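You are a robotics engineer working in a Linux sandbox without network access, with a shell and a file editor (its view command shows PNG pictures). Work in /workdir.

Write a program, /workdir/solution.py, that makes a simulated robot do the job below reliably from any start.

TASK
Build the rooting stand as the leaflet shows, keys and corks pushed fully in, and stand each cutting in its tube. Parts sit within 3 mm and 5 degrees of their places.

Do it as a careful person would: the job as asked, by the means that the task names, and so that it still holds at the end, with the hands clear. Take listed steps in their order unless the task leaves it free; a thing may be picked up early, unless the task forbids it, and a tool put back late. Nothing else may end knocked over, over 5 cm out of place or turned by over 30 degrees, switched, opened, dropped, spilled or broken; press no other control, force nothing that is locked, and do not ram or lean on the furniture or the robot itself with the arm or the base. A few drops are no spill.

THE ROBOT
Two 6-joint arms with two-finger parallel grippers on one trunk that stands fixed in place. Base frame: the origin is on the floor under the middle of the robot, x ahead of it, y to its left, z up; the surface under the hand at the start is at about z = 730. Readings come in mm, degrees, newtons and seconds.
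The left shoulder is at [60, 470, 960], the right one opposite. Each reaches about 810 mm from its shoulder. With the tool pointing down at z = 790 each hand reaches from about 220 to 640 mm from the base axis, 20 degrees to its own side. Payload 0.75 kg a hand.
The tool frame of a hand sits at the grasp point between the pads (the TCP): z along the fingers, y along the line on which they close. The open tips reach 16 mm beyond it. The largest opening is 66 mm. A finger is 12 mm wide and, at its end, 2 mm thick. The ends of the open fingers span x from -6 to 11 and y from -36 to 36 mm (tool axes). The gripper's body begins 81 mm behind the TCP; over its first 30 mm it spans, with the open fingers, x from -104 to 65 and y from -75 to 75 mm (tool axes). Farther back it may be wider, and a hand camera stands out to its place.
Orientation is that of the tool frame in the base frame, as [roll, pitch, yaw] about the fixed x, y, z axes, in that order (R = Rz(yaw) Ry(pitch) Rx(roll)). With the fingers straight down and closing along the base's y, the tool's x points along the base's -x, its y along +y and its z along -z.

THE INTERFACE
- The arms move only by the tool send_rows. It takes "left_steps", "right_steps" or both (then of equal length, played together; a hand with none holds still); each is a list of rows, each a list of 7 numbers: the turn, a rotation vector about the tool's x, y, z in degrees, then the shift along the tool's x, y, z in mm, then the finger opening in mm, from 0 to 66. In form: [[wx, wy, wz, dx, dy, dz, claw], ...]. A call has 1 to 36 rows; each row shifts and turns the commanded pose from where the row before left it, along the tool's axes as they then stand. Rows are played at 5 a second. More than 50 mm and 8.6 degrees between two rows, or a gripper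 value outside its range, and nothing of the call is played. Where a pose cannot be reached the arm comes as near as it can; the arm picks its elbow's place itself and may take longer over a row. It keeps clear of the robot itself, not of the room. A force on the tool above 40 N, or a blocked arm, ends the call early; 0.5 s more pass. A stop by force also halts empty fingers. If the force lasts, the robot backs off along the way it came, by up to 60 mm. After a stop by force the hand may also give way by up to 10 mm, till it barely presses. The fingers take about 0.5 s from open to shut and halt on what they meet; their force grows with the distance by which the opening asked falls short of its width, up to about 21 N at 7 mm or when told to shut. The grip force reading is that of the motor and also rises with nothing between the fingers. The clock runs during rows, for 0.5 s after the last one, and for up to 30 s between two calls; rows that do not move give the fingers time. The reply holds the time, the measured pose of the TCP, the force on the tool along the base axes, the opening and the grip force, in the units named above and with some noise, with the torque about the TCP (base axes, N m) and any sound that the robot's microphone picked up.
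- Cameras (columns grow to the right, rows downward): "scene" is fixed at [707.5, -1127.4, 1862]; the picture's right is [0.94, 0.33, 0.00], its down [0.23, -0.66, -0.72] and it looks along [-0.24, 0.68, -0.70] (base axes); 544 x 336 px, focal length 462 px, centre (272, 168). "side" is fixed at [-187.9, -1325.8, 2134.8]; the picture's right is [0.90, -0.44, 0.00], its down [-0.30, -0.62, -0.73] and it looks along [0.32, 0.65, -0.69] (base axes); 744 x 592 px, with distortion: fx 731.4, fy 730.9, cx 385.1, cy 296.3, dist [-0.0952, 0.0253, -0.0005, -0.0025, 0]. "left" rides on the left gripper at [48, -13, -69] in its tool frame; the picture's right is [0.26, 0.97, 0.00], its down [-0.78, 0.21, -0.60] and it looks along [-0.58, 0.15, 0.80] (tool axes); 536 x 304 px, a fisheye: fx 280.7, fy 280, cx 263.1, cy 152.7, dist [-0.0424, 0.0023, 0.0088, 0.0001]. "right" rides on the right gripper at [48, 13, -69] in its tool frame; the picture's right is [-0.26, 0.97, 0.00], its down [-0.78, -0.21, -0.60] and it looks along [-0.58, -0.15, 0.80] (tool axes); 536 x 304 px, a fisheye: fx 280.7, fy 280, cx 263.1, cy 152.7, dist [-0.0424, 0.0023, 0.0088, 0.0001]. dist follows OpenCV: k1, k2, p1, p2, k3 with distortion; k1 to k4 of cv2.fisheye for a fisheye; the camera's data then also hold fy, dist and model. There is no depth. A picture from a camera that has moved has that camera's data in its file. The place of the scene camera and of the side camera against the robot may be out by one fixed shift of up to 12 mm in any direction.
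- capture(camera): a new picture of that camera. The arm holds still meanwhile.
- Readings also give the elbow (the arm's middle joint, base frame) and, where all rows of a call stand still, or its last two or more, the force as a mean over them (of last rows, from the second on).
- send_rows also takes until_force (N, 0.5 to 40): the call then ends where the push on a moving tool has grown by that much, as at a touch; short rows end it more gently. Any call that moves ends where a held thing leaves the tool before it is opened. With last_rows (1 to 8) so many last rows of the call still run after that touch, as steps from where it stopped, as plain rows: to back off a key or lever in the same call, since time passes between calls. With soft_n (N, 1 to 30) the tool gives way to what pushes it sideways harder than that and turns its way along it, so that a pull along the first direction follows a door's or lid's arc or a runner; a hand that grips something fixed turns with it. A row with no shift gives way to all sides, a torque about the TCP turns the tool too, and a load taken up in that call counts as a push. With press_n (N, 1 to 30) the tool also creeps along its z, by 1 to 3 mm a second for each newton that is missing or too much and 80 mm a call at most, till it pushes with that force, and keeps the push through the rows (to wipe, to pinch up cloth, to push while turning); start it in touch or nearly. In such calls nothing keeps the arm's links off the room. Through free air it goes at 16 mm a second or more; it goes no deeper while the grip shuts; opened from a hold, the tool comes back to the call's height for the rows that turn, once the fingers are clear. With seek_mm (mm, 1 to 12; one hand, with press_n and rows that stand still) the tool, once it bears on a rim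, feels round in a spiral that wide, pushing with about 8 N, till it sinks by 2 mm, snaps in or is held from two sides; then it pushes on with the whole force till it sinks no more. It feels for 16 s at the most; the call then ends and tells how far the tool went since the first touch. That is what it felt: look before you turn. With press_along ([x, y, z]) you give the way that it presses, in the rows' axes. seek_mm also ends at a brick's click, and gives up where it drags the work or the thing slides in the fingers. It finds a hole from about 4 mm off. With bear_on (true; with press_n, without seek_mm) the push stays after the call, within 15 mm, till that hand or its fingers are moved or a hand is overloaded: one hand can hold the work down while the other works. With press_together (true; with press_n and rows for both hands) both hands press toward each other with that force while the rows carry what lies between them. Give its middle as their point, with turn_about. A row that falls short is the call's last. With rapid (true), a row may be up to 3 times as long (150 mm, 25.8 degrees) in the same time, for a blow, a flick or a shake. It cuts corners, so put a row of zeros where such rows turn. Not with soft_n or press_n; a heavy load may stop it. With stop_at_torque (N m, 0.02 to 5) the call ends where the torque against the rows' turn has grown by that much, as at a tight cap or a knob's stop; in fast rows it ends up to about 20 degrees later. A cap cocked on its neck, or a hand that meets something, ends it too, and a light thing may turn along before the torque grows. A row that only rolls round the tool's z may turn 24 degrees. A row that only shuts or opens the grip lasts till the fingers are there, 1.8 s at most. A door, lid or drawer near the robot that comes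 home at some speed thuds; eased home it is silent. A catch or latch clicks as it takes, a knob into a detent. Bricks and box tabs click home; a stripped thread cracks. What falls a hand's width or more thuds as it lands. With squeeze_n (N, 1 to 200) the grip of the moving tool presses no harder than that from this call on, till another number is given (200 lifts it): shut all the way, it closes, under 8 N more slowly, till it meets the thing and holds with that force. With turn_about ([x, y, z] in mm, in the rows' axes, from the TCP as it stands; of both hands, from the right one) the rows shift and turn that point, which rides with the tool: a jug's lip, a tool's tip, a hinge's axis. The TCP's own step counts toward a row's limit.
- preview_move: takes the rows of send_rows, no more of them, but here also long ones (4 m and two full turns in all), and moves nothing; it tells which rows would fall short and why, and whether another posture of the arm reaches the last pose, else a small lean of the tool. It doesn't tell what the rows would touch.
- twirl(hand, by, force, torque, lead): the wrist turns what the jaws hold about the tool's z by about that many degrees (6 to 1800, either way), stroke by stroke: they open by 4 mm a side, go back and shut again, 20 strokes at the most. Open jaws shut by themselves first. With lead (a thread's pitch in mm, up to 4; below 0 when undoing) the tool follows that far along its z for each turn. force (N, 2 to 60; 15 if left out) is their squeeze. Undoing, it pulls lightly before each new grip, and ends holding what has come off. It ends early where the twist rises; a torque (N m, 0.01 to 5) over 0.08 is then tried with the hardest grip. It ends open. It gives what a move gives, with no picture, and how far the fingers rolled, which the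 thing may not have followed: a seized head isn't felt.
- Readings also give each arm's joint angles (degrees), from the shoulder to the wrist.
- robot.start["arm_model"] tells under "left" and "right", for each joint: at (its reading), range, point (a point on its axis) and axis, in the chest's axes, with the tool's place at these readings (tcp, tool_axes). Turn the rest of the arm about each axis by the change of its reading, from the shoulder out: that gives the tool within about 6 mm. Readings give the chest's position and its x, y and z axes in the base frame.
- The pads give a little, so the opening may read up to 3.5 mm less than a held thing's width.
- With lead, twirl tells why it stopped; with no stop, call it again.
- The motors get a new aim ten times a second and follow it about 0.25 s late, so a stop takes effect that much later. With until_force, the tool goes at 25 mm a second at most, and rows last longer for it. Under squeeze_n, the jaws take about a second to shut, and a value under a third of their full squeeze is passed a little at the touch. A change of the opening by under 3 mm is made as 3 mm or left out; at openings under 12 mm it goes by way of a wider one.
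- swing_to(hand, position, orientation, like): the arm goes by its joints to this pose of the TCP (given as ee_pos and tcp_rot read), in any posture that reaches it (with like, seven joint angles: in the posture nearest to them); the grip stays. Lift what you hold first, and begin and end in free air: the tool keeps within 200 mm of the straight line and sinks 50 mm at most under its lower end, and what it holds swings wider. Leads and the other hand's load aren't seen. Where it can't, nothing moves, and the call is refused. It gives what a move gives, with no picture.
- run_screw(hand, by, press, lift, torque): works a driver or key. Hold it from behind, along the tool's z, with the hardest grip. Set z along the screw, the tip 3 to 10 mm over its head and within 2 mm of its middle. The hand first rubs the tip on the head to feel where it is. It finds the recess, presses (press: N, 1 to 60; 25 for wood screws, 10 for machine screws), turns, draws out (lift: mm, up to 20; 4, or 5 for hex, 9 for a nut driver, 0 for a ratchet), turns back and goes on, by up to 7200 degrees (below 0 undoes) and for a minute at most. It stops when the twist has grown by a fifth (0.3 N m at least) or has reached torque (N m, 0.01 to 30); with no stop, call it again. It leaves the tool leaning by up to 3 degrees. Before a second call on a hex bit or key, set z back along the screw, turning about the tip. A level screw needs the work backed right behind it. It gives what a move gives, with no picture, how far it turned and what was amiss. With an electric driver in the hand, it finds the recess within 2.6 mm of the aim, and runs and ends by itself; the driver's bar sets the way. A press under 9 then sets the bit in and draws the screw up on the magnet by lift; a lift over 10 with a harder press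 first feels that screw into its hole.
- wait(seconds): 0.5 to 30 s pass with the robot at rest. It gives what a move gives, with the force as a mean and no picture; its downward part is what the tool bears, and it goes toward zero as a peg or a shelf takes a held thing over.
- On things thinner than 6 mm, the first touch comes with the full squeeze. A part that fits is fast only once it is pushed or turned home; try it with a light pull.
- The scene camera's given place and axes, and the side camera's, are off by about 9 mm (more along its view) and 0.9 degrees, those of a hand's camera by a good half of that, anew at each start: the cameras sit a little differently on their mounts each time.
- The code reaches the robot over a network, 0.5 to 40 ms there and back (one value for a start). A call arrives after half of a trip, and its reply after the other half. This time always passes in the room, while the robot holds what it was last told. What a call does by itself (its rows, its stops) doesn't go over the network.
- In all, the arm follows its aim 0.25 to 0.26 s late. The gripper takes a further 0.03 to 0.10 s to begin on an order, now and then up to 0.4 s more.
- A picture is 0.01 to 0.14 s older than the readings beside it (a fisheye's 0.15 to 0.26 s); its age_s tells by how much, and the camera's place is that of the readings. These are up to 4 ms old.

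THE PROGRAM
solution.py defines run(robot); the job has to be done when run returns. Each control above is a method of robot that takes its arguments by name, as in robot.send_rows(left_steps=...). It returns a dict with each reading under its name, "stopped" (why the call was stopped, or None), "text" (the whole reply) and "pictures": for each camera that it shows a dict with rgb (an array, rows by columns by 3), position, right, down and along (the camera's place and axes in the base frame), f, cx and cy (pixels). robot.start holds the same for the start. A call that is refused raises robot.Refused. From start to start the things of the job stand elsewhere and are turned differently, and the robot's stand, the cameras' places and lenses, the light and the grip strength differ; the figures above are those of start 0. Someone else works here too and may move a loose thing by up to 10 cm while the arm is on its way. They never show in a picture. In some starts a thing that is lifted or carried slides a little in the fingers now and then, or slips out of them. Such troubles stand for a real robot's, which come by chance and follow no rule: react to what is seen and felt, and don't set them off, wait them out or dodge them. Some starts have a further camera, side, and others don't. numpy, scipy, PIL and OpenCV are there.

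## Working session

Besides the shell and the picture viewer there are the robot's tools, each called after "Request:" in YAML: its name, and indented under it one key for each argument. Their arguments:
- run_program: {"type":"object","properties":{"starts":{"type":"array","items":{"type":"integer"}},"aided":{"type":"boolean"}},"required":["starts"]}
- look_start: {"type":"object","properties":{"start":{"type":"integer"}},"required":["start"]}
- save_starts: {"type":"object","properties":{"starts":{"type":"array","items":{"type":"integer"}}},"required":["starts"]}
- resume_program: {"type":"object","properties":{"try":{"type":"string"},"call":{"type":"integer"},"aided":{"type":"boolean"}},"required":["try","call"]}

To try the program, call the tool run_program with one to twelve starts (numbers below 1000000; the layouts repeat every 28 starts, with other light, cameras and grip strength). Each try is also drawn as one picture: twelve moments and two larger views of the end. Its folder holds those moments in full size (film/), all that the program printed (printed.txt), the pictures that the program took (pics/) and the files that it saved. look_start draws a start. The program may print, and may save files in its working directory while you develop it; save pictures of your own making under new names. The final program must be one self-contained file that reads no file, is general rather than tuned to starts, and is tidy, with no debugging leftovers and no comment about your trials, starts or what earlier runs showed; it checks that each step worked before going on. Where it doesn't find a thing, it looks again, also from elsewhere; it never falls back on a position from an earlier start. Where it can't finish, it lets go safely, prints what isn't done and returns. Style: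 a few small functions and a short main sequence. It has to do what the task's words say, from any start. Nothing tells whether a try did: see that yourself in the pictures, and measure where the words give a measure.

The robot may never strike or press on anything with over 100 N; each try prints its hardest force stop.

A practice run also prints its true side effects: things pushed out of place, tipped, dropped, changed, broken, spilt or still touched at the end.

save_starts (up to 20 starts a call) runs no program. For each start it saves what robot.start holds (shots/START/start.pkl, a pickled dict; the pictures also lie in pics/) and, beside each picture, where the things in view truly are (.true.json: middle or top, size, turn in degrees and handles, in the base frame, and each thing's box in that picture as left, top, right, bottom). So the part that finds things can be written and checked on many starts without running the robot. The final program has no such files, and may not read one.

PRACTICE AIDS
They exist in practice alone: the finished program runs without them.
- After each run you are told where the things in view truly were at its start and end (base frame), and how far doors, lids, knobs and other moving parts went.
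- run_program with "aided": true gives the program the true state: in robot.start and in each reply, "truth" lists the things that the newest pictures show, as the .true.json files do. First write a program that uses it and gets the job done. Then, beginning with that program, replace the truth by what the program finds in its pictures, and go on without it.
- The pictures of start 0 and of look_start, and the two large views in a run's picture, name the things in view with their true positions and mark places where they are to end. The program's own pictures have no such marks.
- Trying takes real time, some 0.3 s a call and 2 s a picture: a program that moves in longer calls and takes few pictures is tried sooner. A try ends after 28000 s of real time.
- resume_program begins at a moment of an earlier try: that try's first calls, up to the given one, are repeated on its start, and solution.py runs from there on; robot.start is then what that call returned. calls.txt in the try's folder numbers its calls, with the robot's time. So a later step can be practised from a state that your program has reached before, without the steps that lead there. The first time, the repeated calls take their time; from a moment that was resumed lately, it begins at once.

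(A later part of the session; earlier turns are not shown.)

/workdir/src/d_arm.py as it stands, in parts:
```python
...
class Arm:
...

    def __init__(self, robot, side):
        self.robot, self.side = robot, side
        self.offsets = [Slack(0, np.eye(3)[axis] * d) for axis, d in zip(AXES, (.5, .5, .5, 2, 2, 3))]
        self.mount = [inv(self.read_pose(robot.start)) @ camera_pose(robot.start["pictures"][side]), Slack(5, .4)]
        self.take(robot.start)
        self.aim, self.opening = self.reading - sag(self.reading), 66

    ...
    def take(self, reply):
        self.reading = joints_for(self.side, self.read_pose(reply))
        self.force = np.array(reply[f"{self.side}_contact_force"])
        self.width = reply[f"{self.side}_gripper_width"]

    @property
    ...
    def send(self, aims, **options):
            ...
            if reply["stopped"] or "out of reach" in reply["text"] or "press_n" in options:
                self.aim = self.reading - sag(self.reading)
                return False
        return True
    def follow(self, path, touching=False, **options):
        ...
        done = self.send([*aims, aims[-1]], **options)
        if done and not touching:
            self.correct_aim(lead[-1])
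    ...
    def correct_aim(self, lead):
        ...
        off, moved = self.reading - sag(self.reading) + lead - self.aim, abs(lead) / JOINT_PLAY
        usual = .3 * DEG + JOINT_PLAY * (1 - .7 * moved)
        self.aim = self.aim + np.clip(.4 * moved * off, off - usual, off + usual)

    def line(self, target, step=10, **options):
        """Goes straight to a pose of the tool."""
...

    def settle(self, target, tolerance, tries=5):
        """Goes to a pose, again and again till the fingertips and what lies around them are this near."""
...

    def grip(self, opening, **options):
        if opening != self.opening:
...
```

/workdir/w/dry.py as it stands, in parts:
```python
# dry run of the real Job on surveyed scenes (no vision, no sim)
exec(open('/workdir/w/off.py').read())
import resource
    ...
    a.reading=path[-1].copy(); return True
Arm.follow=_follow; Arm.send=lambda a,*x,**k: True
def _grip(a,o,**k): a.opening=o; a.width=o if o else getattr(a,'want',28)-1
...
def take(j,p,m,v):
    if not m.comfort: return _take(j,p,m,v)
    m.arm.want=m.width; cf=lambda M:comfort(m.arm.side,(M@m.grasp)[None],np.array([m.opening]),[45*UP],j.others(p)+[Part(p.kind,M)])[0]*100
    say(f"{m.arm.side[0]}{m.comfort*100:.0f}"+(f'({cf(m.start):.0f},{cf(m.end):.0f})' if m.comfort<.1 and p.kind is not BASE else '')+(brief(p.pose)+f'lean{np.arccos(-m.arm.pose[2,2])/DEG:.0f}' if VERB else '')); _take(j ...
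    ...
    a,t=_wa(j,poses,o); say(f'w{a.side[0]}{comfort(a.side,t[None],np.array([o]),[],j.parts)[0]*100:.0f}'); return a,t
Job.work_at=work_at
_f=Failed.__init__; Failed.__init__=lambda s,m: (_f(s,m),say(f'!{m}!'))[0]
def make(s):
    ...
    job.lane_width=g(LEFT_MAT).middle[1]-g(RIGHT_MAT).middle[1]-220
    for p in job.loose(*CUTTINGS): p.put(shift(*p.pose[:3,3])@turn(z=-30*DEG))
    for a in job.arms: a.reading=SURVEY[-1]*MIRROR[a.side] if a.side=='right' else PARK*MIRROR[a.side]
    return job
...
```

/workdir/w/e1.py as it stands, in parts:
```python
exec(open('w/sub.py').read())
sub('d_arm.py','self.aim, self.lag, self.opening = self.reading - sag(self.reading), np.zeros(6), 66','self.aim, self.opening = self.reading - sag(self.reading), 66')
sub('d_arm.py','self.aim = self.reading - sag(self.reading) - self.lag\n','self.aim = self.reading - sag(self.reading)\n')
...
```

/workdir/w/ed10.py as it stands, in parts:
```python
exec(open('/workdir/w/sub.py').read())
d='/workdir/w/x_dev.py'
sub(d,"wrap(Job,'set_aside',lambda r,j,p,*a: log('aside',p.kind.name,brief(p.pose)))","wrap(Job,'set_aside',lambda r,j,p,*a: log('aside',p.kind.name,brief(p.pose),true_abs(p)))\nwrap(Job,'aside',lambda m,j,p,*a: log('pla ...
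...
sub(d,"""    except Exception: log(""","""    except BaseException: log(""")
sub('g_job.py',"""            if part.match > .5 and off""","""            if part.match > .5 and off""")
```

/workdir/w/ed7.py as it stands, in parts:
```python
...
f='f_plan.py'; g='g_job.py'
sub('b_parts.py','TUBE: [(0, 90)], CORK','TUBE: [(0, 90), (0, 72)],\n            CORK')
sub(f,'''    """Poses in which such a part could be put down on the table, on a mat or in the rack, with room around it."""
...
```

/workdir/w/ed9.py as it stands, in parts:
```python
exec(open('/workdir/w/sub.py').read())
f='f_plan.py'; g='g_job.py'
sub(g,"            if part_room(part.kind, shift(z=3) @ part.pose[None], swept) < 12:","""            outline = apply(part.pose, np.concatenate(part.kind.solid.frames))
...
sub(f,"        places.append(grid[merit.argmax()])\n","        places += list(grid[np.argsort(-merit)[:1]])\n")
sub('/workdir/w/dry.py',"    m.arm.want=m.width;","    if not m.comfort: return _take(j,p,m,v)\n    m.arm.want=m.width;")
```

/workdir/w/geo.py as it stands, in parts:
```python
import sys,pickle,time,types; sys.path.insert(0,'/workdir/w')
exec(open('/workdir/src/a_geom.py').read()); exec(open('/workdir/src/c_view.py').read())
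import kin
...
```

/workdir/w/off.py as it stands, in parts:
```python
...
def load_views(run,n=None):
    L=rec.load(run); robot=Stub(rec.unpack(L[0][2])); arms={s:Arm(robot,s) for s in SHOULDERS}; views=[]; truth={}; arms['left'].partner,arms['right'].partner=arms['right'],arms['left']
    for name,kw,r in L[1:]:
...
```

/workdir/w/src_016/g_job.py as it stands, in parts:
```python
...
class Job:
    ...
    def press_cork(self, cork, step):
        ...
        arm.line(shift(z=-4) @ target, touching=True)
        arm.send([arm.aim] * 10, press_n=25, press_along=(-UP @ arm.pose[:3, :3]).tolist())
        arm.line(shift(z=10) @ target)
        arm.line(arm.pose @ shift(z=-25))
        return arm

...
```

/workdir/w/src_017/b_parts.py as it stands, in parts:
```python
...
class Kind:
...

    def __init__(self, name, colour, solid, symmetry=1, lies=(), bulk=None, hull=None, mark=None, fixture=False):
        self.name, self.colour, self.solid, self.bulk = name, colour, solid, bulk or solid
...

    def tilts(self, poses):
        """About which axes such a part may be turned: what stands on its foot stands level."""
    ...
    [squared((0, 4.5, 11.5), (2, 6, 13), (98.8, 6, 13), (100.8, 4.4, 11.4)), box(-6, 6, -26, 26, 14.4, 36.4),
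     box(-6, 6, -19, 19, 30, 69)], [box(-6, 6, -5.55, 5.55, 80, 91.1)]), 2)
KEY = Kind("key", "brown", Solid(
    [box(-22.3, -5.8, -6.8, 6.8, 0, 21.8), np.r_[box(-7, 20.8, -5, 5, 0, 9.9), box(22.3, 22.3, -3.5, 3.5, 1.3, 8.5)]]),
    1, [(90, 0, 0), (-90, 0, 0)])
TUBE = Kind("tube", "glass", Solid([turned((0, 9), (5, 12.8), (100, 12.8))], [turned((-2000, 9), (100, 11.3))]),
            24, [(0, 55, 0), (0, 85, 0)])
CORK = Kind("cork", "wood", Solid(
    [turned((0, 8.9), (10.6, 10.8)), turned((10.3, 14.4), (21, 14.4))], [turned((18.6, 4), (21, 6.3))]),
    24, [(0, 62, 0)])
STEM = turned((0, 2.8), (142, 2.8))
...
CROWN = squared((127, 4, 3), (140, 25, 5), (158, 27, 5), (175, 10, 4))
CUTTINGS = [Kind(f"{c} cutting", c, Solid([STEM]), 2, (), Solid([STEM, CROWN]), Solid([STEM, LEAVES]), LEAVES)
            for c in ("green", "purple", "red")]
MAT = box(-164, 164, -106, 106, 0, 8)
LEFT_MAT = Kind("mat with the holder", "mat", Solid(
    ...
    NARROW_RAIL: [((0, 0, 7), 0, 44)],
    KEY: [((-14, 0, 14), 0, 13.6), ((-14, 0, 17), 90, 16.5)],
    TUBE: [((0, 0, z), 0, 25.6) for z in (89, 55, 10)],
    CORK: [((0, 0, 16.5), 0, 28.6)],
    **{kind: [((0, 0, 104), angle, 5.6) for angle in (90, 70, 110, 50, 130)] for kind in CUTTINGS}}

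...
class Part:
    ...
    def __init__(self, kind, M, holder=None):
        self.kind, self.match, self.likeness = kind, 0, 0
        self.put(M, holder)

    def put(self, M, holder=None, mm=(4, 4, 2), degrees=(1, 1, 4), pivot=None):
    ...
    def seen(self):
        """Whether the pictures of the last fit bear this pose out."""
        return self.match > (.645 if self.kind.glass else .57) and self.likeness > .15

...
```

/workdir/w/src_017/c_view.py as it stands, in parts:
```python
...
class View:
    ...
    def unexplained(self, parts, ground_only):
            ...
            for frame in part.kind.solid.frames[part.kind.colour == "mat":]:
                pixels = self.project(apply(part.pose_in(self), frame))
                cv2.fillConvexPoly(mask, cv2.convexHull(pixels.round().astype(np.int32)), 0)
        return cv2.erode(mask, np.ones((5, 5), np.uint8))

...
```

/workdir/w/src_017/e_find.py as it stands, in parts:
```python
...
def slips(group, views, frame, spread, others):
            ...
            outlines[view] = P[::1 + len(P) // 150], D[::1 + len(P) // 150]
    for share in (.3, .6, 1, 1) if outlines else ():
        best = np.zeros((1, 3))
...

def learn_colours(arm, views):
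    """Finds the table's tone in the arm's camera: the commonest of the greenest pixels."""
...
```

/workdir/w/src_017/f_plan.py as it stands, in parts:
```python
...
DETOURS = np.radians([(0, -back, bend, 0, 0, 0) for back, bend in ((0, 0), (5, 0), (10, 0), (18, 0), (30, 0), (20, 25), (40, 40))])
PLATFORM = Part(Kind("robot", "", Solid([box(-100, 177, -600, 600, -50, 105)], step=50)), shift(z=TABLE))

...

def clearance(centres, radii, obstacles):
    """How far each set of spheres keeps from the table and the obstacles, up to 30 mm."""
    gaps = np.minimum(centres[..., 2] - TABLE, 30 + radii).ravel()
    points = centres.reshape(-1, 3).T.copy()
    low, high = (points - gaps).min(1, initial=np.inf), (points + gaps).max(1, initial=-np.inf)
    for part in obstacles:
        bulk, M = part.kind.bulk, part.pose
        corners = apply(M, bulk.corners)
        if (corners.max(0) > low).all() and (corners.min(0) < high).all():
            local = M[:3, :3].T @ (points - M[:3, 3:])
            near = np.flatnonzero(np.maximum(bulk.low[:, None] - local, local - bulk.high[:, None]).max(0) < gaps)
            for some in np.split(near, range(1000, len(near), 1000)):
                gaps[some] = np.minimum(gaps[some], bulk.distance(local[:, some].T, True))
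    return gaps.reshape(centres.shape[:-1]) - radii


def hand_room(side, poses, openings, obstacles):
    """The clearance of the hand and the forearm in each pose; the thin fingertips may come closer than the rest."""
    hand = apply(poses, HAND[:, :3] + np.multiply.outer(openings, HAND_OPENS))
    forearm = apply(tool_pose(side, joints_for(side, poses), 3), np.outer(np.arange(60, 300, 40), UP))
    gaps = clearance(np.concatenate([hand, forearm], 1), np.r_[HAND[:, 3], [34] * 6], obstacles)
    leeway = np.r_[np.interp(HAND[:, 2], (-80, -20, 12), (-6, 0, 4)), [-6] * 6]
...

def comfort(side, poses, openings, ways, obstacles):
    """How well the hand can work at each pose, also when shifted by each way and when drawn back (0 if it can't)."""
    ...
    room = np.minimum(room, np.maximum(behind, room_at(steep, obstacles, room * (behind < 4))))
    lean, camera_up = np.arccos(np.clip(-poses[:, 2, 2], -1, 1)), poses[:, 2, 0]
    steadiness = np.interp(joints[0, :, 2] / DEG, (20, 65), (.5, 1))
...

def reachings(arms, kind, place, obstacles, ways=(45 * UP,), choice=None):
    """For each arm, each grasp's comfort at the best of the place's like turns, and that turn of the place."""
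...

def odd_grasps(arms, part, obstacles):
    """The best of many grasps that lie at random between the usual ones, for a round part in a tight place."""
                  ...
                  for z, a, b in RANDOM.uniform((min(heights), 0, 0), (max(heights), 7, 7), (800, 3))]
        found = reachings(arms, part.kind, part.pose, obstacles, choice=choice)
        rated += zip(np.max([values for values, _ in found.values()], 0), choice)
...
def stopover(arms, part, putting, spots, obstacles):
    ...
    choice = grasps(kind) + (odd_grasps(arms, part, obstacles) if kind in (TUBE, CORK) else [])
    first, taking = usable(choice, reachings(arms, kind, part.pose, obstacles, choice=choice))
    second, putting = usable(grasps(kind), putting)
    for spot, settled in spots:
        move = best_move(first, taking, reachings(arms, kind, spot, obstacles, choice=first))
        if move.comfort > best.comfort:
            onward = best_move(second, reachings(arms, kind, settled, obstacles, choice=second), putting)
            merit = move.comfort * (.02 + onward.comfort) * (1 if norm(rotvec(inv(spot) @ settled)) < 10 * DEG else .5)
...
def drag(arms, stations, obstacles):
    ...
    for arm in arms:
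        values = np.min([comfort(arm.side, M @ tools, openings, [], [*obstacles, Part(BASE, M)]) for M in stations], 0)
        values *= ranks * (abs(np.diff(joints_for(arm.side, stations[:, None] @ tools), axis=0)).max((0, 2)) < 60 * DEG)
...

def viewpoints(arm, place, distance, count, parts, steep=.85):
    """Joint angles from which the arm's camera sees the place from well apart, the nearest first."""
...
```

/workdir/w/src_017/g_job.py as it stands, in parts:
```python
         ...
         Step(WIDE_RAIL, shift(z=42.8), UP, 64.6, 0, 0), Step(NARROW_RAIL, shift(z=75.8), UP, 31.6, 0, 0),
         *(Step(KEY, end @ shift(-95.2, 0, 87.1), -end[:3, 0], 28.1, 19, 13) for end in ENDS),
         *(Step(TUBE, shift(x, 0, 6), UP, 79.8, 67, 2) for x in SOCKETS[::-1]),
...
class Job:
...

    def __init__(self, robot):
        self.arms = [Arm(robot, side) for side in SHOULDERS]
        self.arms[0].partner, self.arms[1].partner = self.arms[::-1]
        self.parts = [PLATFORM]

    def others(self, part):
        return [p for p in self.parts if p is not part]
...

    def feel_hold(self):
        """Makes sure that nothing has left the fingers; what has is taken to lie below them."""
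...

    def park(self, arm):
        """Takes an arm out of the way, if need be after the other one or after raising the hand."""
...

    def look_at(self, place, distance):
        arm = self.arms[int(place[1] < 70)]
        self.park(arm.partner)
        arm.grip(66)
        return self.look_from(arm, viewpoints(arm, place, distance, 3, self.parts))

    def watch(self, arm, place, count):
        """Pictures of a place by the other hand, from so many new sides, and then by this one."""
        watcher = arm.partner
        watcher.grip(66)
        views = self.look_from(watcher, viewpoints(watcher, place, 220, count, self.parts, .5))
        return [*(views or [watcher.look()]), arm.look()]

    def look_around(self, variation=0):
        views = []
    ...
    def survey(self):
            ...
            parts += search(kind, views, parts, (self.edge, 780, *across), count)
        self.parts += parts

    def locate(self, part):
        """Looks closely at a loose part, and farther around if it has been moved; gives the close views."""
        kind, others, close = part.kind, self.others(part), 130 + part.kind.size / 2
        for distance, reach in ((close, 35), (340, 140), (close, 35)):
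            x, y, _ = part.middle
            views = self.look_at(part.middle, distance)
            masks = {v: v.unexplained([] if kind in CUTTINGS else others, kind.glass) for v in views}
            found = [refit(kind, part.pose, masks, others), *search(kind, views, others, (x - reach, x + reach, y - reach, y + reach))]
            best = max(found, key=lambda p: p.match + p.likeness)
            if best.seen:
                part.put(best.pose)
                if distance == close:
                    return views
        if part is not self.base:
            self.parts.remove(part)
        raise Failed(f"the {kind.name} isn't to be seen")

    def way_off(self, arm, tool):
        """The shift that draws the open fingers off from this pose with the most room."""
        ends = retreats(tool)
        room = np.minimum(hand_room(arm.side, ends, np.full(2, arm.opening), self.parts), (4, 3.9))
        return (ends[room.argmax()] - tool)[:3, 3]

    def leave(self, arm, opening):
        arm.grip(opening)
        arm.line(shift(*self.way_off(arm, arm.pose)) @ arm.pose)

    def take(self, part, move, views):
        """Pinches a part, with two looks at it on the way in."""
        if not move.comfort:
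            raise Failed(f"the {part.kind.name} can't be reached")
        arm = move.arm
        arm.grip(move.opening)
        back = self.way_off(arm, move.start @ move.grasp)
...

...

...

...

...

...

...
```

```bash
cd /workdir && cp -r src w/src_018 && python3 - <<'E'
exec(open('w/sub.py').read())
# ---------------- parts
between('b_parts.py','    def __init__(self, name, colour, solid, symmetry=1','    def tilts(self, poses):','''    def __init__(self, name, colour, solid, symmetry=1, lies=(), falls=(), bulk=None, hull=None, mark=None, fixture=False):
        self.name, self.colour, self.solid, self.bulk = name, colour, solid, bulk or solid
        self.glass, self.symmetries = colour == "glass", circle(symmetry)
        corners = solid.corners if mark is None else mark
        self.middle, self.extent = (corners.min(0) + corners.max(0)) / 2, np.ptp(corners, axis=0)
        self.size = norm(self.extent)
        self.hull = hull or Solid([corners], step=self.size / 30)
        self.all_rests = np.array([turn(*np.radians(r)) for r in ((0, 0, 0), *lies, *falls)])
        self.rests = self.all_rests[:1 + len(lies)]
        self.headings = spin(2, np.array([-.2, 0, .2])) if fixture else circle(24)
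        self.perch = (0, 0) if fixture else (12, 12) if bulk else (0, 14)

    def allow_falls(self):
        """From now on, such parts are also looked for as they may lie after a fall."""
        self.rests, self.perch = self.all_rests, (0, 14)

''')
sub('b_parts.py','[box(-6, 6, -5.55, 5.55, 80, 91.1)]), 2)','[box(-6, 6, -5.55, 5.55, 80, 91.1)]), 2, falls=[(0, 90, 0)])')
sub('b_parts.py','1, [(90, 0, 0), (-90, 0, 0)])','1, [(90, 0, 0), (-90, 0, 0)], [(0, -90, 0), (180, -15, 0)])')
sub('b_parts.py','24, [(0, 62, 0)])','24, [(0, 62, 0)], [(180, 0, 0)])')
sub('b_parts.py','''Solid([STEM]), 2, (), Solid([STEM, CROWN]), Solid([STEM, LEAVES]), LEAVES)
            for c in ("green", "purple", "red")]
''','''Solid([STEM]), 2, (), [(90, 0, 0)], Solid([STEM, CROWN]), Solid([STEM, LEAVES]), LEAVES)
            for c in ("green", "purple", "red")]
BARE_STEM = Solid([turned((112, 2.8), (136, 2.8))], step=1.5)
''')
sub('b_parts.py','((-14, 0, 17), 90, 16.5)','((-14, 0, 19), 90, 16.5)')
sub('b_parts.py','''**{kind: [((0, 0, 104), angle, 5.6) for angle in (90, 70, 110, 50, 130)] for kind in CUTTINGS}}''',
'''**{kind: [((0, y, 104), angle, 5.6) for y, angle in ((0, 90), (2.5, 90), (-2.5, 90), (0, 70), (0, 110), (0, 50), (0, 130))]
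       for kind in CUTTINGS}}''')
sub('b_parts.py','''        self.kind, self.match, self.likeness = kind, 0, 0
''','''        self.kind, self.match, self.likeness = kind, 0, 0
        self.give, self.origin, self.misses = 0, None, []
''')
sub('b_parts.py','''        return self.match > (.645 if self.kind.glass else .57) and self.likeness > .15''',
'''        return self.match > {TUBE: .645, CORK: .48}.get(self.kind, .57) and self.likeness > .15 + 2.5 * max(.57 - self.match, 0)''')
# ---------------- view
sub('c_view.py','''                pixels = self.project(apply(part.pose_in(self), frame))
                cv2.fillConvexPoly(mask, cv2.convexHull(pixels.round().astype(np.int32)), 0)
''','''                points = apply(part.pose_in(self), frame)
                if (ahead := (points - self.eye) @ self.pose[:3, 2] > 0).any():
                    cv2.fillConvexPoly(mask, cv2.convexHull(self.project(points[ahead]).round().astype(np.int32)), 0)
''')
# ---------------- arm
between('d_arm.py','    def __init__(self, robot, side):','        self.offsets =','''    def __init__(self, robot, side, sounds):
        self.robot, self.side, self.sounds, self.partner = robot, side, sounds, self
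''')
sub('d_arm.py','''        self.width = reply[f"{self.side}_gripper_width"]
''','''        self.width, self.partner.width = (reply[f"{arm.side}_gripper_width"] for arm in (self, self.partner))
        self.sounds += (reply.get("heard") or "").replace(",", " ").split()
''')
sub('d_arm.py','if done and not touching:','if done and not touching and norm(self.force) < 22:')
sub('d_arm.py','usual = .3 * DEG + JOINT_PLAY * (1 - .7 * moved)','usual = .4 * DEG + JOINT_PLAY * (1.5 - .5 * moved)')
sub('d_arm.py','''    def line(self, target''','''    def renew_aim(self):
        """Gives the robot the aim outright, after a press has left it unknown."""
        M = tool_pose(self.side, self.aim)
        angles = Rotation.from_matrix(M[:3, :3]).as_euler("xyz", degrees=True)
        with suppress(self.robot.Refused):
            self.take(self.robot.swing_to(hand=self.side, position=M[:3, 3].tolist(), orientation=angles.tolist(), like=self.posture))

    def line(self, target''')
sub('d_arm.py','''        self.force = np.array(reply[f"{self.side}_contact_force"])
''','''        self.force, self.posture = np.array(reply[f"{self.side}_contact_force"]), list(reply[f"{self.side}_joint angles"])
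''')
between('d_arm.py','    def settle(self','    def grip(self','''    def miss(self, target):
        """How far the fingertips and what lies around them are from a pose."""
        return norm(apply(self.pose - target, box(-40, 40, 0, 0, 0, 50)), axis=1).max()

    def settle(self, target, tolerance, tries=5):
        """Goes to a pose, again and again till it is this near or clearly held up; gives what is missing."""
        for i in range(tries):
            if not self.line(target) or not tolerance < self.miss(target) < (7 if i else 15):
                break
        return self.miss(target)

''')
# ---------------- find
sub('e_find.py','for share in (.3, .6, 1, 1) if outlines','for share in (.3, .6, 1, 2) if outlines')
sub('e_find.py','''def learn_colours(''','''def shows(part, place, views):
    """Whether the pictures show that a part is there in the stand, and not just edges like its own."""
    masks = {v: v.free for v in views}
    if part.kind in CUTTINGS:
        stem = Kind("stem", part.kind.colour, BARE_STEM, hull=BARE_STEM)
        return likeness(stem, place @ np.array([shift(x - 4, y - 4) for x, y in np.ndindex(9, 9)]), masks).max() > .15
    if part.kind is CORK:
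        return likeness(CORK, part.pose[None], masks)[0] > .12
    return part.match > (.65 if part.kind is KEY else .6)


def learn_colours(''')
# ---------------- plan
sub('f_plan.py','''PLATFORM = Part(Kind("robot", "", Solid([box(-100, 177, -600, 600, -50, 105)], step=50)), shift(z=TABLE))''',
'''MOUNTS = [piece + [60, y, 0] for piece in (box(-112, 112, -93, 93, 0, 158), squared((0, 65, 65), (250, 65, 65))) for y in (-470, 470)]
PLATFORM = Part(Kind("robot", "", Solid([box(-100, 182, -600, 600, -50, 114), *MOUNTS], step=50)), shift(z=TABLE))''')
sub('f_plan.py','squared((0, 65, 65), (250, 65, 65))','turned((0, 78), (250, 78))[::4]')
between('f_plan.py','def clearance(','def hand_room(','''def clearance(centres, radii, obstacles):
    """How far each set of spheres keeps from the table and the obstacles, up to 30 mm. What gives may be brushed."""
    radii = np.broadcast_to(radii, centres.shape[:-1]).ravel()
    points = centres.reshape(-1, 3).T.copy()
    gaps = np.minimum(points[2] - TABLE, 30 + radii)
    low, high = (points - gaps).min(1, initial=np.inf), (points + gaps).max(1, initial=-np.inf)
    for part in obstacles:
        bulk, M = part.kind.bulk, part.pose
        corners = apply(M, bulk.corners)
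        if (corners.max(0) > low).all() and (corners.min(0) < high).all():
            local = M[:3, :3].T @ (points - M[:3, 3:])
            near = np.flatnonzero(np.maximum(bulk.low[:, None] - local, local - bulk.high[:, None]).max(0) < gaps)
            for some in np.split(near, range(1000, len(near), 1000)):
                gap = bulk.distance(local[:, some].T, True) - radii[some]
                if part.give:
                    gap = np.maximum(gap, (gap + np.interp(local[2, some], (60, 130), (0, part.give))) / 4)
                gaps[some] = np.minimum(gaps[some], gap + radii[some])
    return (gaps - radii).reshape(centres.shape[:-1])


''')
between('f_plan.py','def comfort(','    lean, camera_up','''def comfort(side, poses, openings, ways, obstacles, pinched=()):
    """How well the hand can work at each pose, also when shifted by each way and when drawn back (0 if it can't)."""
    def room_at(stations, wanted):
        room = 30. * (wanted > 0)
        for among, leniency in ((pinched, 1.4), (obstacles, 1)):
            fit = np.flatnonzero(room > 0)
            for some in np.split(fit, range(400, len(fit), 400)):
                room[some] = np.minimum(room[some], leniency * hand_room(side, stations[some], openings[some], among))
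        return room

    stations = np.array([poses, poses @ shift(z=-35), *(shift(*way) @ poses for way in ways)])
    joints = joints_for(side, stations)
    ease = joint_room(side, stations).min(0) * (np.ptp(joints, axis=0).max(-1) < 60 * DEG) * (poses[:, 2, 2] < .1)
    room = room_at(poses, ease)
    back, steep = retreats(poses)
    behind = room_at(back, room)
    room = np.minimum(room, np.maximum(behind, room_at(steep, room * (behind < 4))))
''')
between('f_plan.py','def reachings(','def odd_grasps(','''def reachings(arms, part, obstacles, ways=(45 * UP,), choice=None):
    """For each arm, each grasp's comfort at the best of the part's like turns, and the part's pose so turned.

    Grasps like those that have missed the part count for less.
    """
    tools, _, openings, ranks = map(np.array, zip(*choice or grasps(part.kind)))
    places, found = part.pose @ part.kind.symmetries, {}
    poses = (places[:, None] @ tools).reshape(-1, 4, 4)
    novelty = np.prod([np.clip(4 * (2 - abs(poses[:, :3, 1] @ M[:3, 1]) - poses[:, :3, 2] @ M[:3, 2]), .1, 1) for M in part.misses], 0)
    for arm in arms:
        values = comfort(arm.side, poses, np.tile(openings, len(places)), ways, obstacles, [Part(part.kind, part.pose)])
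        values = (values * novelty).reshape(len(places), -1)
        found[arm] = values.max(0) * ranks, places[values.argmax(0)]
    return found


''')
sub('f_plan.py','reachings(arms, part.kind, part.pose, obstacles, choice=choice)','reachings(arms, part, obstacles, choice=choice)')
sub('f_plan.py','reachings(arms, kind, part.pose, obstacles, choice=choice)','reachings(arms, part, obstacles, choice=choice)')
sub('f_plan.py','reachings(arms, kind, spot, obstacles','reachings(arms, Part(kind, spot), obstacles')
sub('f_plan.py','reachings(arms, kind, settled, obstacles','reachings(arms, Part(kind, settled), obstacles')
sub('f_plan.py','[], [*obstacles, Part(BASE, M)])','[], obstacles, [Part(BASE, M)])')
between('f_plan.py','def viewpoints(',None,'''def sightline(place, eyes, blockers):
    """How clear the line from each eye to the place is (0 to 1)."""
    lines = place + (eyes - place)[:, None] * np.linspace(.15, .85, 13)[:, None]
    return np.clip(clearance(lines, 0, blockers).min(1), 0, 8) / 8


def viewpoints(arm, place, beside, distance, count, parts, steep=.85):
    """Joint angles from which the arm's camera sees the place and a point beside it from well apart."""
    leans = spin(1, np.radians([180, 165, 150, 135, 120, 105]))
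    turns = shift(*place) @ (circle(16)[:, None, None] @ leans[:, None] @ circle(12)).reshape(-1, 4, 4)
    joints = np.zeros((0, 6))
    for farther in (1, 1.25, 1.5, 1.8):
        if len(joints) < 25:
            poses = turns @ shift(*-apply(arm.mount[0], farther * distance * unit(np.array([0, -.3, 1]))))
            more = joints_for(arm.side, poses[joint_room(arm.side, poses) > 4])
            joints = np.r_[joints, more[room_with_load(arm, more, parts) > 18]]
    cameras = tool_pose(arm.side, joints) @ arm.mount[0]
    eyes, (_, down, ahead) = cameras[:, :3, 3], apply(inv(cameras), [beside])[:, 0].T
    merit = (sightline(place, eyes, [p for p in parts if not p.covers(place)] + arm.partner.body)
             + .7 * sightline(beside, eyes, arm.partner.body) * (abs(down) < .45 * ahead) + RANDOM.uniform(0, .15, len(eyes)))
    chosen, directions = [arm.joints], unit(eyes - place)
    apart = 1 - 2 * abs(directions[:, 2] - steep)
    for _ in range(min(count, len(joints))):
        i = (merit + apart - .12 * norm(joints - chosen[-1], axis=1)).argmax()
        apart = np.minimum(apart, 1.3 * norm(np.cross(directions, directions[i]), axis=1))
        chosen.append(joints[i])
    return chosen[1:]
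''')
E
grep -h "took" runs/017_*/log.txt | grep cutting | cut -c1-120 | head -20; grep -h "has been moved" -B12 runs/017_start40/log.txt | cut -c1-170 | tail -45; python3 w/mo.py 017_start40 3 .45 'd09[0-4]*loc*' 2>&1 | tail -1
```

```text
[1151] took green cutting m0.61 comfort 0.10 w5.6 lean 54 right (496,-235,12)t6h145
[1205] took purple cutting m0.60 comfort 0.35 w5.6 lean 48 right (597,-237,11)t4h147
[1278] took red cutting m0.64 comfort 0.17 w5.6 lean 41 right (400,-224,9)t2h-38
[971] took green cutting m0.63 comfort 0.06 w5.6 lean 61 right (497,-319,13)t2h-31
[1018] took purple cutting m0.56 comfort 0.29 w5.6 lean 47 right (596,-324,9)t4h152
[1067] took red cutting m0.57 comfort 0.23 w5.6 lean 40 right (398,-317,11)t2h-20
[945] took green cutting m0.77 comfort 0.34 w5.6 lean 50 right (503,-327,8)t1h-169
[941] took green cutting m0.70 comfort 0.11 w5.6 lean 61 right (491,-219,13)t1h150
[1018] took purple cutting m0.66 comfort 0.33 w5.6 lean 49 right (591,-221,12)t2h152
[1075] took red cutting m0.67 comfort 0.23 w5.6 lean 39 right (393,-218,9)t1h-25
[987] took green cutting m0.43 comfort 0.03 w5.6 lean 47 right (470,-256,11)t3h-20
[1036] took purple cutting m0.63 comfort 0.23 w5.6 lean 39 right (568,-239,14)t2h-21
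[1133] took red cutting m0.60 comfort 0.23 w5.6 lean 40 right (373,-271,14)t2h136
[1023]   grip 25.6 25.7 stops so far: 1, the hardest at 40 N
[1024]   go right [  1.  27. 104.  74.  31.  80.] err [65.1 30.7 38.9] stops so far: 1, the hardest at 40 N
[1025] FAIL the purple cutting has been moved
[1026]   grip 66 65.9 stops so far: 1, the hardest at 40 N
[1027]   go right [ -0.  16. 101.  51.  40.  41.] err [ 13.4 -14.1 -12.8] stops so far: 1, the hardest at 40 N
[1029]   go right [ -6.  47.  48.  45.  91. 112.] err [-23.1 -27.  -20.4] stops so far: 1, the hardest at 40 N
[1031]   go right [ 22.  51.  27. -15. 101. 116.] err [-27.5   7.6 -30.9] stops so far: 1, the hardest at 40 N
[1032] search purple cutting ['(611,-338,11)t4h100 0.73+0.37']
[1032] located purple cutting (611,-338,11)t4h100 TRUE d[-1. -8. 58.]t4
[1033]   grip 25.6 25.7 stops so far: 1, the hardest at 40 N
[1034]   go right [  4.  24. 115. 115.  23.  48.] err [126.4  61.4 141.7] stops so far: 1, the hardest at 40 N
[1035] FAIL the purple cutting has been moved
[1036]   grip 66 65.9 stops so far: 1, the hardest at 40 N
[1037]   go right [-7. 26. 85. 49. 64. 25.] err [ 25.3 -28.9 -16.7] stops so far: 1, the hardest at 40 N
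[1039]   go right [ 21.  36.  55. -14.  83.  97.] err [-10.1  -5.  -12. ] stops so far: 1, the hardest at 40 N
[1041]   go right [ -2.  43.  46.  30.  91. 149.] err [-16.4 -11.4  10. ] stops so far: 1, the hardest at 40 N
[1042] search purple cutting ['(595,-323,12)t1h113 0.62+0.25']
[1042] located purple cutting (611,-335,10)t5h-78 TRUE d[-1. -9. 56.]t4
[1043]   grip 25.6 25.7 stops so far: 1, the hardest at 40 N
[1044]   go right [  3.  25. 114. 112.  26.  50.] err [92.8 26.6 66.5] stops so far: 1, the hardest at 40 N
[1045] FAIL the purple cutting has been moved
[1046]   grip 66 65.9 stops so far: 1, the hardest at 40 N
[1047]   go right [ -2.  15. 103.  53.  40.  38.] err [ 15.8 -21.9 -10.3] stops so far: 1, the hardest at 40 N
[1049]   go right [ -8.  45.  52.  45.  90. 110.] err [-27.4 -27.6 -22.6] stops so far: 1, the hardest at 40 N
[1051]   go right [ 21.  46.  38. -15.  96. 117.] err [-19.5   9.4 -16.2] stops so far: 1, the hardest at 40 N
[1052] search purple cutting ['(609,-339,9)t2h102 0.73+0.38']
[1052] located purple cutting (609,-339,9)t2h102 TRUE d[ 4. -8. 55.]t3
[1053]   grip 25.6 25.7 stops so far: 1, the hardest at 40 N
[1054]   go right [  3.  25. 109.  89.  23.  73.] err [88.5 45.  75.8] stops so far: 1, the hardest at 40 N
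[1055] FAIL the purple cutting has been moved
--
  File "solution.py", line 1601, in <lambda>
    stages=[job.survey,job.move_base]+[lambda s=s: job.fit(s) for s in STEPS]
                                                   ~~~~~~~^^^
  File "solution.py", line 1479, in fit
    part, move = self.fetch(step)
                 ~~~~~~~~~~^^^^^^
  File "solution.py", line 1468, in fetch
    self.take(part, move, views)
    ~~~~~~~~~^^^^^^^^^^^^^^^^^^^
  File "solution.py", line 1551, in g
    r=f(*a,**k); after(r,*a,**k); return r
  File "solution.py", line 1249, in take
    raise Failed(f"the {part.kind.name} has been moved")
<run_path>.Failed: the purple cutting has been moved
```

```bash
cd /workdir && python3 - <<'E'
exec(open('w/sub.py').read())
sub('d_arm.py','self.aim, self.opening = self.reading - sag(self.reading), 66','self.aim, self.aim_known, self.opening = self.reading - sag(self.reading), True, 66')
sub('d_arm.py','''                self.aim = self.reading - sag(self.reading)
                return False''','''                self.aim, self.aim_known = self.reading - sag(self.reading), False
                return False''')
between('d_arm.py','    def renew_aim(self):','    def line(self, target','''    def renew_aim(self):
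        """Gives the robot the aim outright, if a press or a stop has left it unknown."""
        if not self.aim_known:
            M = tool_pose(self.side, self.aim)
            angles = Rotation.from_matrix(M[:3, :3]).as_euler("xyz", degrees=True)
            with suppress(self.robot.Refused):
                self.take(self.robot.swing_to(hand=self.side, position=M[:3, 3].tolist(), orientation=angles.tolist(), like=self.posture))
                self.aim_known = True

''')
f='g_job.py'
sub(f,'shift(-95.2, 0, 87.1)','shift(-95.2, 0, 86.4)')
between(f,'    def __init__(self, robot):','    def others(self','''    def __init__(self, robot):
        self.parts, self.sounds = [PLATFORM], []
        self.arms = [Arm(robot, side, self.sounds) for side in SHOULDERS]
        self.arms[0].partner, self.arms[1].partner = self.arms[::-1]

''')
between(f,'    def feel_hold(self):','    def park(self','''    def off_place(self, part, step, anchor):
        """How far a part lies out along the way into its place, and how far beside that way."""
        off = apply(inv(anchor.pose), part.middle) - apply(step.place, part.kind.middle)
        return off @ step.way, norm(np.cross(off, step.way))

    def step_near(self, part, before):
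        """The step whose way in the part lies on, at most so far before it begins."""
        for step in STEPS:
            out, aside = self.off_place(part, step, self.base)
            if step.kind is part.kind and out < step.depth + before and aside < 15:
                return step

    def feel_hold(self):
        """Makes sure that nothing has left the fingers. What has may have dropped into its place, or has to be found."""
        for part in self.held():
            if part.holder.width < part.width / 2:
                self.release(part, min(part.width + 12, 66))
                if step := self.step_near(part, 0):
                    part.put(self.base.pose @ step.place, self.base)
                else:
                    self.look_for(part)
                raise Failed(f"the {part.kind.name} has slipped out of the fingers")

    def travel(self, arm, joints):
        """Takes an arm to these joint angles, if there is a clear way; tells whether it has got there."""
        for _ in range(2):
            arm.renew_aim()
            path = route(arm, joints, self.parts)
            if path is None:
                break
            arm.follow(path)
            self.feel_hold()
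            if arm.miss(tool_pose(arm.side, joints)) < 15:
                return True
        return False

''')
between(f,'    def look_at(self','    def look_around(','''    def look_at(self, place, distance):
        arm = self.arms[int(place[1] < 70)]
        self.park(arm.partner)
        arm.grip(66)
        return self.look_from(arm, viewpoints(arm, place, place, distance, 3, self.parts)) or [arm.look()]

    def watch(self, arm, place, anchor, count):
        """Pictures of a place and what lies around it by the other hand, from so many new sides, and then by this one."""
        watcher, beside = arm.partner, place + 70 * unit(anchor.middle - place)
        watcher.grip(66)
        views = self.look_from(watcher, viewpoints(watcher, place, beside, 220, count, self.parts, .5))
        return [*(views or [watcher.look()]), arm.look()]

''')
sub(f,'''        self.parts += parts

''','''        self.parts += parts
        for part in self.loose(*CUTTINGS):
            part.give = 10

''')
between(f,'    def locate(self','    def way_off(','''    def locate(self, part):
        """Looks closely at a loose part, and farther around if it has been moved; gives the close views."""
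        kind, others, close = part.kind, self.others(part), 130 + part.kind.size / 2
        for distance, reach in ((close, 35), (340, 140), (close, 35)):
            x, y, _ = part.middle
            views = self.look_at(part.middle, distance)
            masks = {v: v.unexplained([] if kind in CUTTINGS else others, kind.glass) for v in views}
            found = [refit(kind, part.pose, masks, others), *search(kind, views, others, (x - reach, x + reach, y - reach, y + reach))]
            best = max(found, key=lambda p: (p.seen, p.match + p.likeness))
            if best.seen:
                turned_over = kind is TUBE and part.origin is not None and best.pose[:3, 2] @ part.pose[:3, 2] < -.5
                part.put(best.pose @ END_FOR_END if turned_over else best.pose)
                if distance == close:
                    return views
        if part is not self.base:
            self.parts.remove(part)
        raise Failed(f"the {kind.name} isn't to be seen")

    def look_all_over(self, kind):
        """Looks over the whole table for a part that is missing."""
        found = search(kind, self.look_around(5), self.parts, (self.edge, 780, -600, 480))
        self.parts += found
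        return found

    def look_for(self, part):
        """Looks for a part that has got away, nearby and then all over. If it lies nowhere, it may be in the stand."""
        kind, step = part.kind, self.step_near(part, 25)
        kind.allow_falls()
        part.put(resting(kind, pose(part.pose[:3, :3])[None], part.middle)[0])
        part.origin = None
        with suppress(Failed):
            self.locate(part)
        if part not in self.parts and not self.look_all_over(kind) and step:
            self.parts.append(Part(kind, self.base.pose @ step.place, self.base))

''')
between(f,'    def take(self, part','    def release(self','''    def take(self, part, move, views):
        """Pinches a part, with two looks at it on the way in."""
        if not move.comfort:
            raise Failed(f"the {part.kind.name} can't be reached")
        arm = move.arm
        arm.grip(move.opening)
        back = self.way_off(arm, move.start @ move.grasp)
        part.misses.append(move.start @ move.grasp)
        self.go(arm, shift(*back) @ move.start @ move.grasp)
        part.put(move.start, mm=2, degrees=part.kind.tilts(move.start) * 3 + .3)
        for share, tolerance, tries in ((.5, 3, 2), (0, 1.5, 4)):
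            views = [*views, arm.look()]
            adjust(views, [part], [part.slack, *(v.hand_slack for v in views[:-1])], self.parts)
            part.match = adjust(views[-1:], [part], [part.slack], self.parts, (1,))
            miss = arm.settle(shift(*back * share) @ part.pose @ move.grasp, tolerance, tries) if part.match > .4 else np.inf
            if miss > 5 + 6 * share:
                self.leave(arm, move.opening)
                raise Failed(f"the {part.kind.name} has been moved, or something is in the fingers' way")
        along_pads = (inv(arm.pose) @ part.pose @ move.grasp)[:3, 3] * [1, 0, 1]
        arm.grip(0)
        if abs(arm.width + 1 - move.width) > 3:
            self.leave(arm, move.opening)
            part.kind.allow_falls()
            raise Failed(f"the {part.kind.name} isn't between the fingers")
        part.put(arm.pose @ shift(*along_pads) @ inv(move.grasp), arm)
        part.width, part.origin, part.misses, part.give = arm.width, part.pose, [], 0
        self.sounds.clear()

''')
between(f,'    def sight(self','    def lift(self','''    def sight(self, part, anchor, count):
        """Finds the held part and what it goes into; the free hand looks from so many new sides, or more if need be."""
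        arm = part.holder
        for sides in (count, 2, 2):
            self.feel_hold()
            views = self.watch(arm, part.pose[:3, 3], anchor, sides)
            self.track_anchor(anchor, views)
            if anchor.match > .6:
                break
        track([part], views, self.parts, arm.pose @ PAD @ turn(x=np.pi / 2), (7, 7, 10), (2, 2, 1), (1.5, 1.5, 4), .7)
        return views

    def insert(self, part, anchor, step):
        """Brings the held part before its place and eases it in; where it catches, looks and tries again."""
        arm, over = part.holder, UP * (1 - step.way[2])

        def tool(out, aside=(0, 0, 0)):
            return anchor.pose @ shift(*step.way * out + aside) @ step.place @ inv(part.pose) @ arm.pose

        def left():
            return (inv(anchor.pose) @ part.pose - step.place)[:3, 3] @ step.way

        def astray():
            return norm(np.cross((inv(anchor.pose) @ part.pose - step.place)[:3, 3], step.way)) > 5 or anchor.match < .55

        def back_off(out):
            arm.line(shift(*anchor.pose[:3, :3] @ step.way * (out - left())) @ arm.pose)
            self.feel_hold()

        def ease(until):
            wiggles = 0
            while left() > until + .5 and wiggles < 2:
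                before = left()
                goal = max(before - (4 if before > step.depth - 12 else 6), until - 1.5)
                arm.line(tool(goal), touching=True)
                self.feel_hold()
                if before - left() < .3 * (before - goal):
                    if left() < until + 2:
                        break
                    across = np.cross(step.way, (0, 1, 0))
                    ring = [tool(left() - 2, np.cos(a) * across * 1.2 + (0, 2.2 * np.sin(a), 0)) for a in np.arange(1, 11) * np.pi / 4]
                    arm.follow(joints_for(arm.side, np.array([*ring, tool(left() - 2)])), touching=True)
                    self.feel_hold()
                    wiggles = wiggles + 1 if before - left() < 2 else 0

        self.go(arm, tool(step.depth + 12, 4 * over))
        self.sight(part, anchor, 2)
        for attempt in range(4 if part.kind is TUBE else 6):
            if (step.guided or astray()) and left() < step.depth + 5:
                back_off(step.depth + 5)
            elif left() > step.depth + 6:
                arm.line(tool(step.depth + 5, 3 * over))
            arm.settle(tool(min(left() + 3, step.depth + 3)), 1, 4)
            ease(step.guided)
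            self.sight(part, anchor, attempt % 2 * 2)
            if left() < step.guided + 4 and not astray():
                return ease(step.loose if step.guided else left())
        back_off(step.depth + 12)
        if part.kind is TUBE and part.origin[2, 2] < .8:
            part.put(part.pose @ END_FOR_END, arm)
            part.origin = part.origin @ END_FOR_END
        raise Failed(f"the {part.kind.name} won't go in")

''')
sub(f,'np.radians(range(-60, 61, 20))','np.radians([-75, *range(-60, 61, 20), 75])')
sub(f,'''press_n=27, press_along=(-UP @ arm.pose[:3, :3]).tolist())
        arm.line(shift(z=10) @ target)
        arm.line(arm.pose @ shift(z=-25))
''','''press_n=25, press_along=(-UP @ arm.pose[:3, :3]).tolist())
        arm.line(shift(z=35) @ arm.pose, touching=True)
        arm.renew_aim()
''')
between(f,'    def check(self','    def aside(self','''    def check(self, part, step, arm):
        """How far a part has yet to go into its place. Where it seems not to be there, it is looked at again."""
        expected = inv(self.base.pose) @ part.pose
        for beside in (arm, None, None):
            part.put(self.base.pose @ expected, self.base)
            views = self.watch(beside, part.middle, self.base, 1) if beside else self.look_at(part.middle, 190)
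            self.track_anchor(self.base, views)
            place = self.base.pose @ step.place
            track([part], views, self.parts, place @ turn(x=np.pi / 2), 1 + 9 * abs(step.way[[0, 2, 1]]), 2, 2, .68)
            part.put(part.pose, self.base, .5, .5)
            out, aside = self.off_place(part, step, self.base)
            if shows(part, place, views) and out < step.loose + 8 and aside < (14 if part.kind in CUTTINGS else 4):
                return out
        part.put(self.base.pose @ step.place)
        self.look_for(part)
        raise Failed(f"the {part.kind.name} isn't in its place")

    def seat(self, part, step, arm):
        """Makes sure that a part is in its place. A key is pushed fully in, and a cork till it snaps home."""
        for pushes in range(5):
            out = self.check(part, step, arm)
            if part.kind is KEY and out > .9 + .4 * pushes:
                arm = self.squeeze_key(step, out)
            elif part.kind is CORK and "snap" not in self.sounds and (pushes < 3 or out > 2):
                arm = self.press_cork(step, out)
            else:
                return
            part.put(self.base.pose @ step.place, self.base)
        raise Failed(f"the {part.kind.name} won't go fully in")

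''')
sub(f,'reachings(self.arms, step.kind, place, self.parts,','reachings(self.arms, Part(step.kind, place), self.parts,')
sub(f,'reachings(self.arms, kind, part.pose, self.others(part))','reachings(self.arms, part, self.others(part))')
sub(f,'''        if not self.loose(kind):
            self.parts += search(kind, self.look_around(5), self.parts, (self.edge, 780, -500, 480))
        if not self.loose(kind):
''','''        if not (self.loose(kind) or self.look_all_over(kind)):
''')
between(f,'        middle, arm = apply(self.base.pose @ step.place','        if part is None:','''        if self.base.match < .6:
            self.track_anchor(self.base, self.look_at(self.base.middle, 260))
        part, arm = next((p for p in self.parts if p.kind is step.kind and self.step_near(p, -5) is step), None), None
''')
sub(f,'range(4, -1, -1)','range(5, -1, -1)')
sub('b_parts.py','CORK = Kind(','END_FOR_END = shift(z=100) @ turn(x=np.pi)\nCORK = Kind(')
E
grep -h "sight" runs/017_*/log.txt | awk '{print}' | head -3; sed -n '/def fit(/,$p' src/g_job.py
```

```text
[99] sight [91.5 -2.6 32.7] z[0.7 0.7] h0.2 m0.66 hand [ 4.9  0.4 66.6] base (348,47,-1)t0h30 0.76 TRUE ight[-92.   2.  83.]t1 
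[108] sight [93.8  0.1  7.1] z[ 0.2 -0.1] h0.1 m0.63 hand [ 5.3  0.5 66.5] base (349,47,-1)t0h30 0.64 TRUE ight[-94.   1.  57.]t1 
[150] sight [-92.7   4.8  29.1] z[-0.1 -1.4] h179.4 m0.69 hand [-6.5  2.2 66.5] base (349,46,-1)t0h30 0.76 TRUE ight[93. -4. 79.]t1 
    def fit(self, step):
        """Brings a part to its place in the stand, unless one is there, and sees that it sits well."""
        if self.base.match < .6:
            self.track_anchor(self.base, self.look_at(self.base.middle, 260))
        part, arm = next((p for p in self.parts if p.kind is step.kind and self.step_near(p, -5) is step), None), None
        if part is None:
            part, move = self.fetch(step)
            arm, place = move.arm, shift(*-step.way * step.loose) @ inv(self.base.pose) @ move.end
            self.insert(part, self.base, step._replace(place=place))
            self.release(part, move.opening, self.base)
            if step.kind is not KEY:
                part.put(self.base.pose @ place, self.base)
        self.seat(part, step, arm)

    def put_back(self):
        """Puts whatever a hand holds down where it was taken from."""
        for part in self.held():
            with suppress(Failed):
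                self.lift(part)
                self.set_down(part, part.origin)
            if part.holder:
                self.release(part, min(part.width + 12, 66))

    def attempt(self, action, *arguments):
        """Does one step of the job, and begins it again where it fails."""
        for tries_left in range(5, -1, -1):
            try:
                return action(*arguments)
            except Failed as trouble:
                print(f"Trouble: {trouble}.")
                self.put_back()
                if not tries_left:
                    raise


def run(robot):
    job, done = Job(robot), 0
    try:
        job.attempt(job.survey)
        job.attempt(job.move_base)
        for step in STEPS:
            job.attempt(job.fit, step)
            done += 1
        print("The stand is built, and each cutting stands in its tube.")
    except (Failed, robot.Refused):
        job.put_back()
        print("Not fitted or not checked:", ", ".join(step.kind.name for step in STEPS[done:]))
    for arm in job.arms:
        with suppress(Failed):
            job.park(arm)
```

```bash
cd /workdir && python3 - <<'E'
exec(open('w/sub.py').read())
f='g_job.py'
sub(f,'if step.kind is part.kind and out < step.depth + before and aside < 15:','if step.kind is part.kind and -10 < out < step.depth + before and aside < 15:')
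sub(f,'self.step_near(p, -5) is step','self.step_near(p, 0) is step')
between(f,'        for _ in range(2):\n            arm.renew_aim()','    def park(','''        for _ in range(2):
            arm.renew_aim()
            path = route(arm, joints, self.parts)
            played = path is not None and arm.follow(path)
            self.feel_hold()
            arrived = arm.miss(tool_pose(arm.side, joints)) < 15
            if arrived or not played:
                break
        return arrived

''')
sub(f,'''            if best.seen:
                turned_over''','''            if best.seen:
                if norm(best.middle - part.middle) > 10:
                    part.misses = []
                turned_over''')
sub(f,'''        move.arm.line(way[-1] @ move.grasp)
''','''        self.feel_hold()
        move.arm.line(way[-1] @ move.grasp)
''')
sub(f,'''            elif part.kind is CORK and "snap" not in self.sounds and''','''            elif part.kind is CORK and self.sounds.count("snap") <= self.sounds.count("pop") and''')
# harnesses
sub('/workdir/w/off.py','Arm(robot,s) for','Arm(robot,s,[]) for')
d='/workdir/w/dry.py'
sub(d,'Arm.follow=_follow;','Arm.renew_aim=lambda a: None; shows=lambda *a: True; Arm.follow=_follow;')
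sub(d,"[45*UP],j.others(p)+[Part(p.kind,M)])","[45*UP],j.others(p),[Part(p.kind,M)])")
sub(d,"    for p in job.loose(*CUTTINGS): p.put(shift(*p.pose[:3,3])@turn(z=-30*DEG))\n","    job.base.match=.8\n    for p in job.loose(*CUTTINGS): p.give=10\n")
sub(d,"Job.work_at=work_at","Job.work_at=work_at\n_pc=Job.press_cork; Job.press_cork=lambda j,*a: (_pc(j,*a),j.sounds.append('snap'))[0]")
x='/workdir/w/x_dev.py'
sub(x,"for w in('sound','stop','reach','click','felt','seek','press')","for w in('heard','stopped','reach','click','felt','seek','press')")
sub(x,"'sound' in ROBOT.last['text'].lower()","'heard' in ROBOT.last")
sub(x,"_init=Failed.__init__","""_ren=Arm.renew_aim
def renew(a):
    if not a.aim_known: M=a.pose; _ren(a); log('  renew',a.aim_known,dpose(a.pose,M),said())
Arm.renew_aim=renew
wrap(Job,'look_all_over',lambda r,j,k: log('allover',k.name,[brief(p.pose) for p in r]))
wrap(Job,'track_anchor',lambda r,j,an,v: an.match<.64 and log('  weak anchor',f'{an.match:.2f}',brief(an.pose)))
wrap(globals(),'shows',lambda r,p,*a: r or log('  notshown',p.kind.name,f'{p.match:.2f}',true_rel(p)))
_feel=Job.feel_hold; STAGE=[0,0]
def feel(j):
    if j.held():
        STAGE[1]+=1
        if STAGE in CFG.get('drop',{}).get(os.getcwd().split('start')[-1],[]):
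            p=j.held()[0]; log('DROP',p.kind.name,brief(p.pose),rel(j,p)); a=p.holder; a.grip(min(p.width+14,66)); a.send([a.aim]*3); a.grip(0)
    _feel(j)
Job.feel_hold=feel
_init=Failed.__init__""")
sub(x,"job.attempt(stages[i])","STAGE[:]=i,0; job.attempt(stages[i])")
E
python3 - <<'E'
import re,glob,collections,numpy as np
D=collections.defaultdict(list)
for f in glob.glob('/workdir/runs/017_*/log.txt'):
    last=None;st=0
    for l in open(f):
        if '==== stage' in l: st=int(l.split()[3]); last=None
        if ' sight ' in l: last=l
        if 'checked' in l and last:
            v=np.array(re.search(r'sight \[([^\]]*)\]',last).group(1).split(),float); last=None
            lat=np.hypot(v[1],v[2]-87) if st in(6,7) else np.hypot(min(abs(v[0]-x) for x in(0,52,-52,95,-95)),v[1])
            D[st].append(round(lat,1))
for k in sorted(D): print(k,sorted(D[k]))
E
time w/par.sh w/dry.py $(seq 0 27) | cut -c1-330
```

```text
Still running in the background as job /tmp/bash_jobs.1000/e5bf94031a3a (pid 8717).Traceback (most recent call last):
  File "<stdin>", line 6, in <module>
ValueError: invalid literal for int() with base 10: 'in'
```

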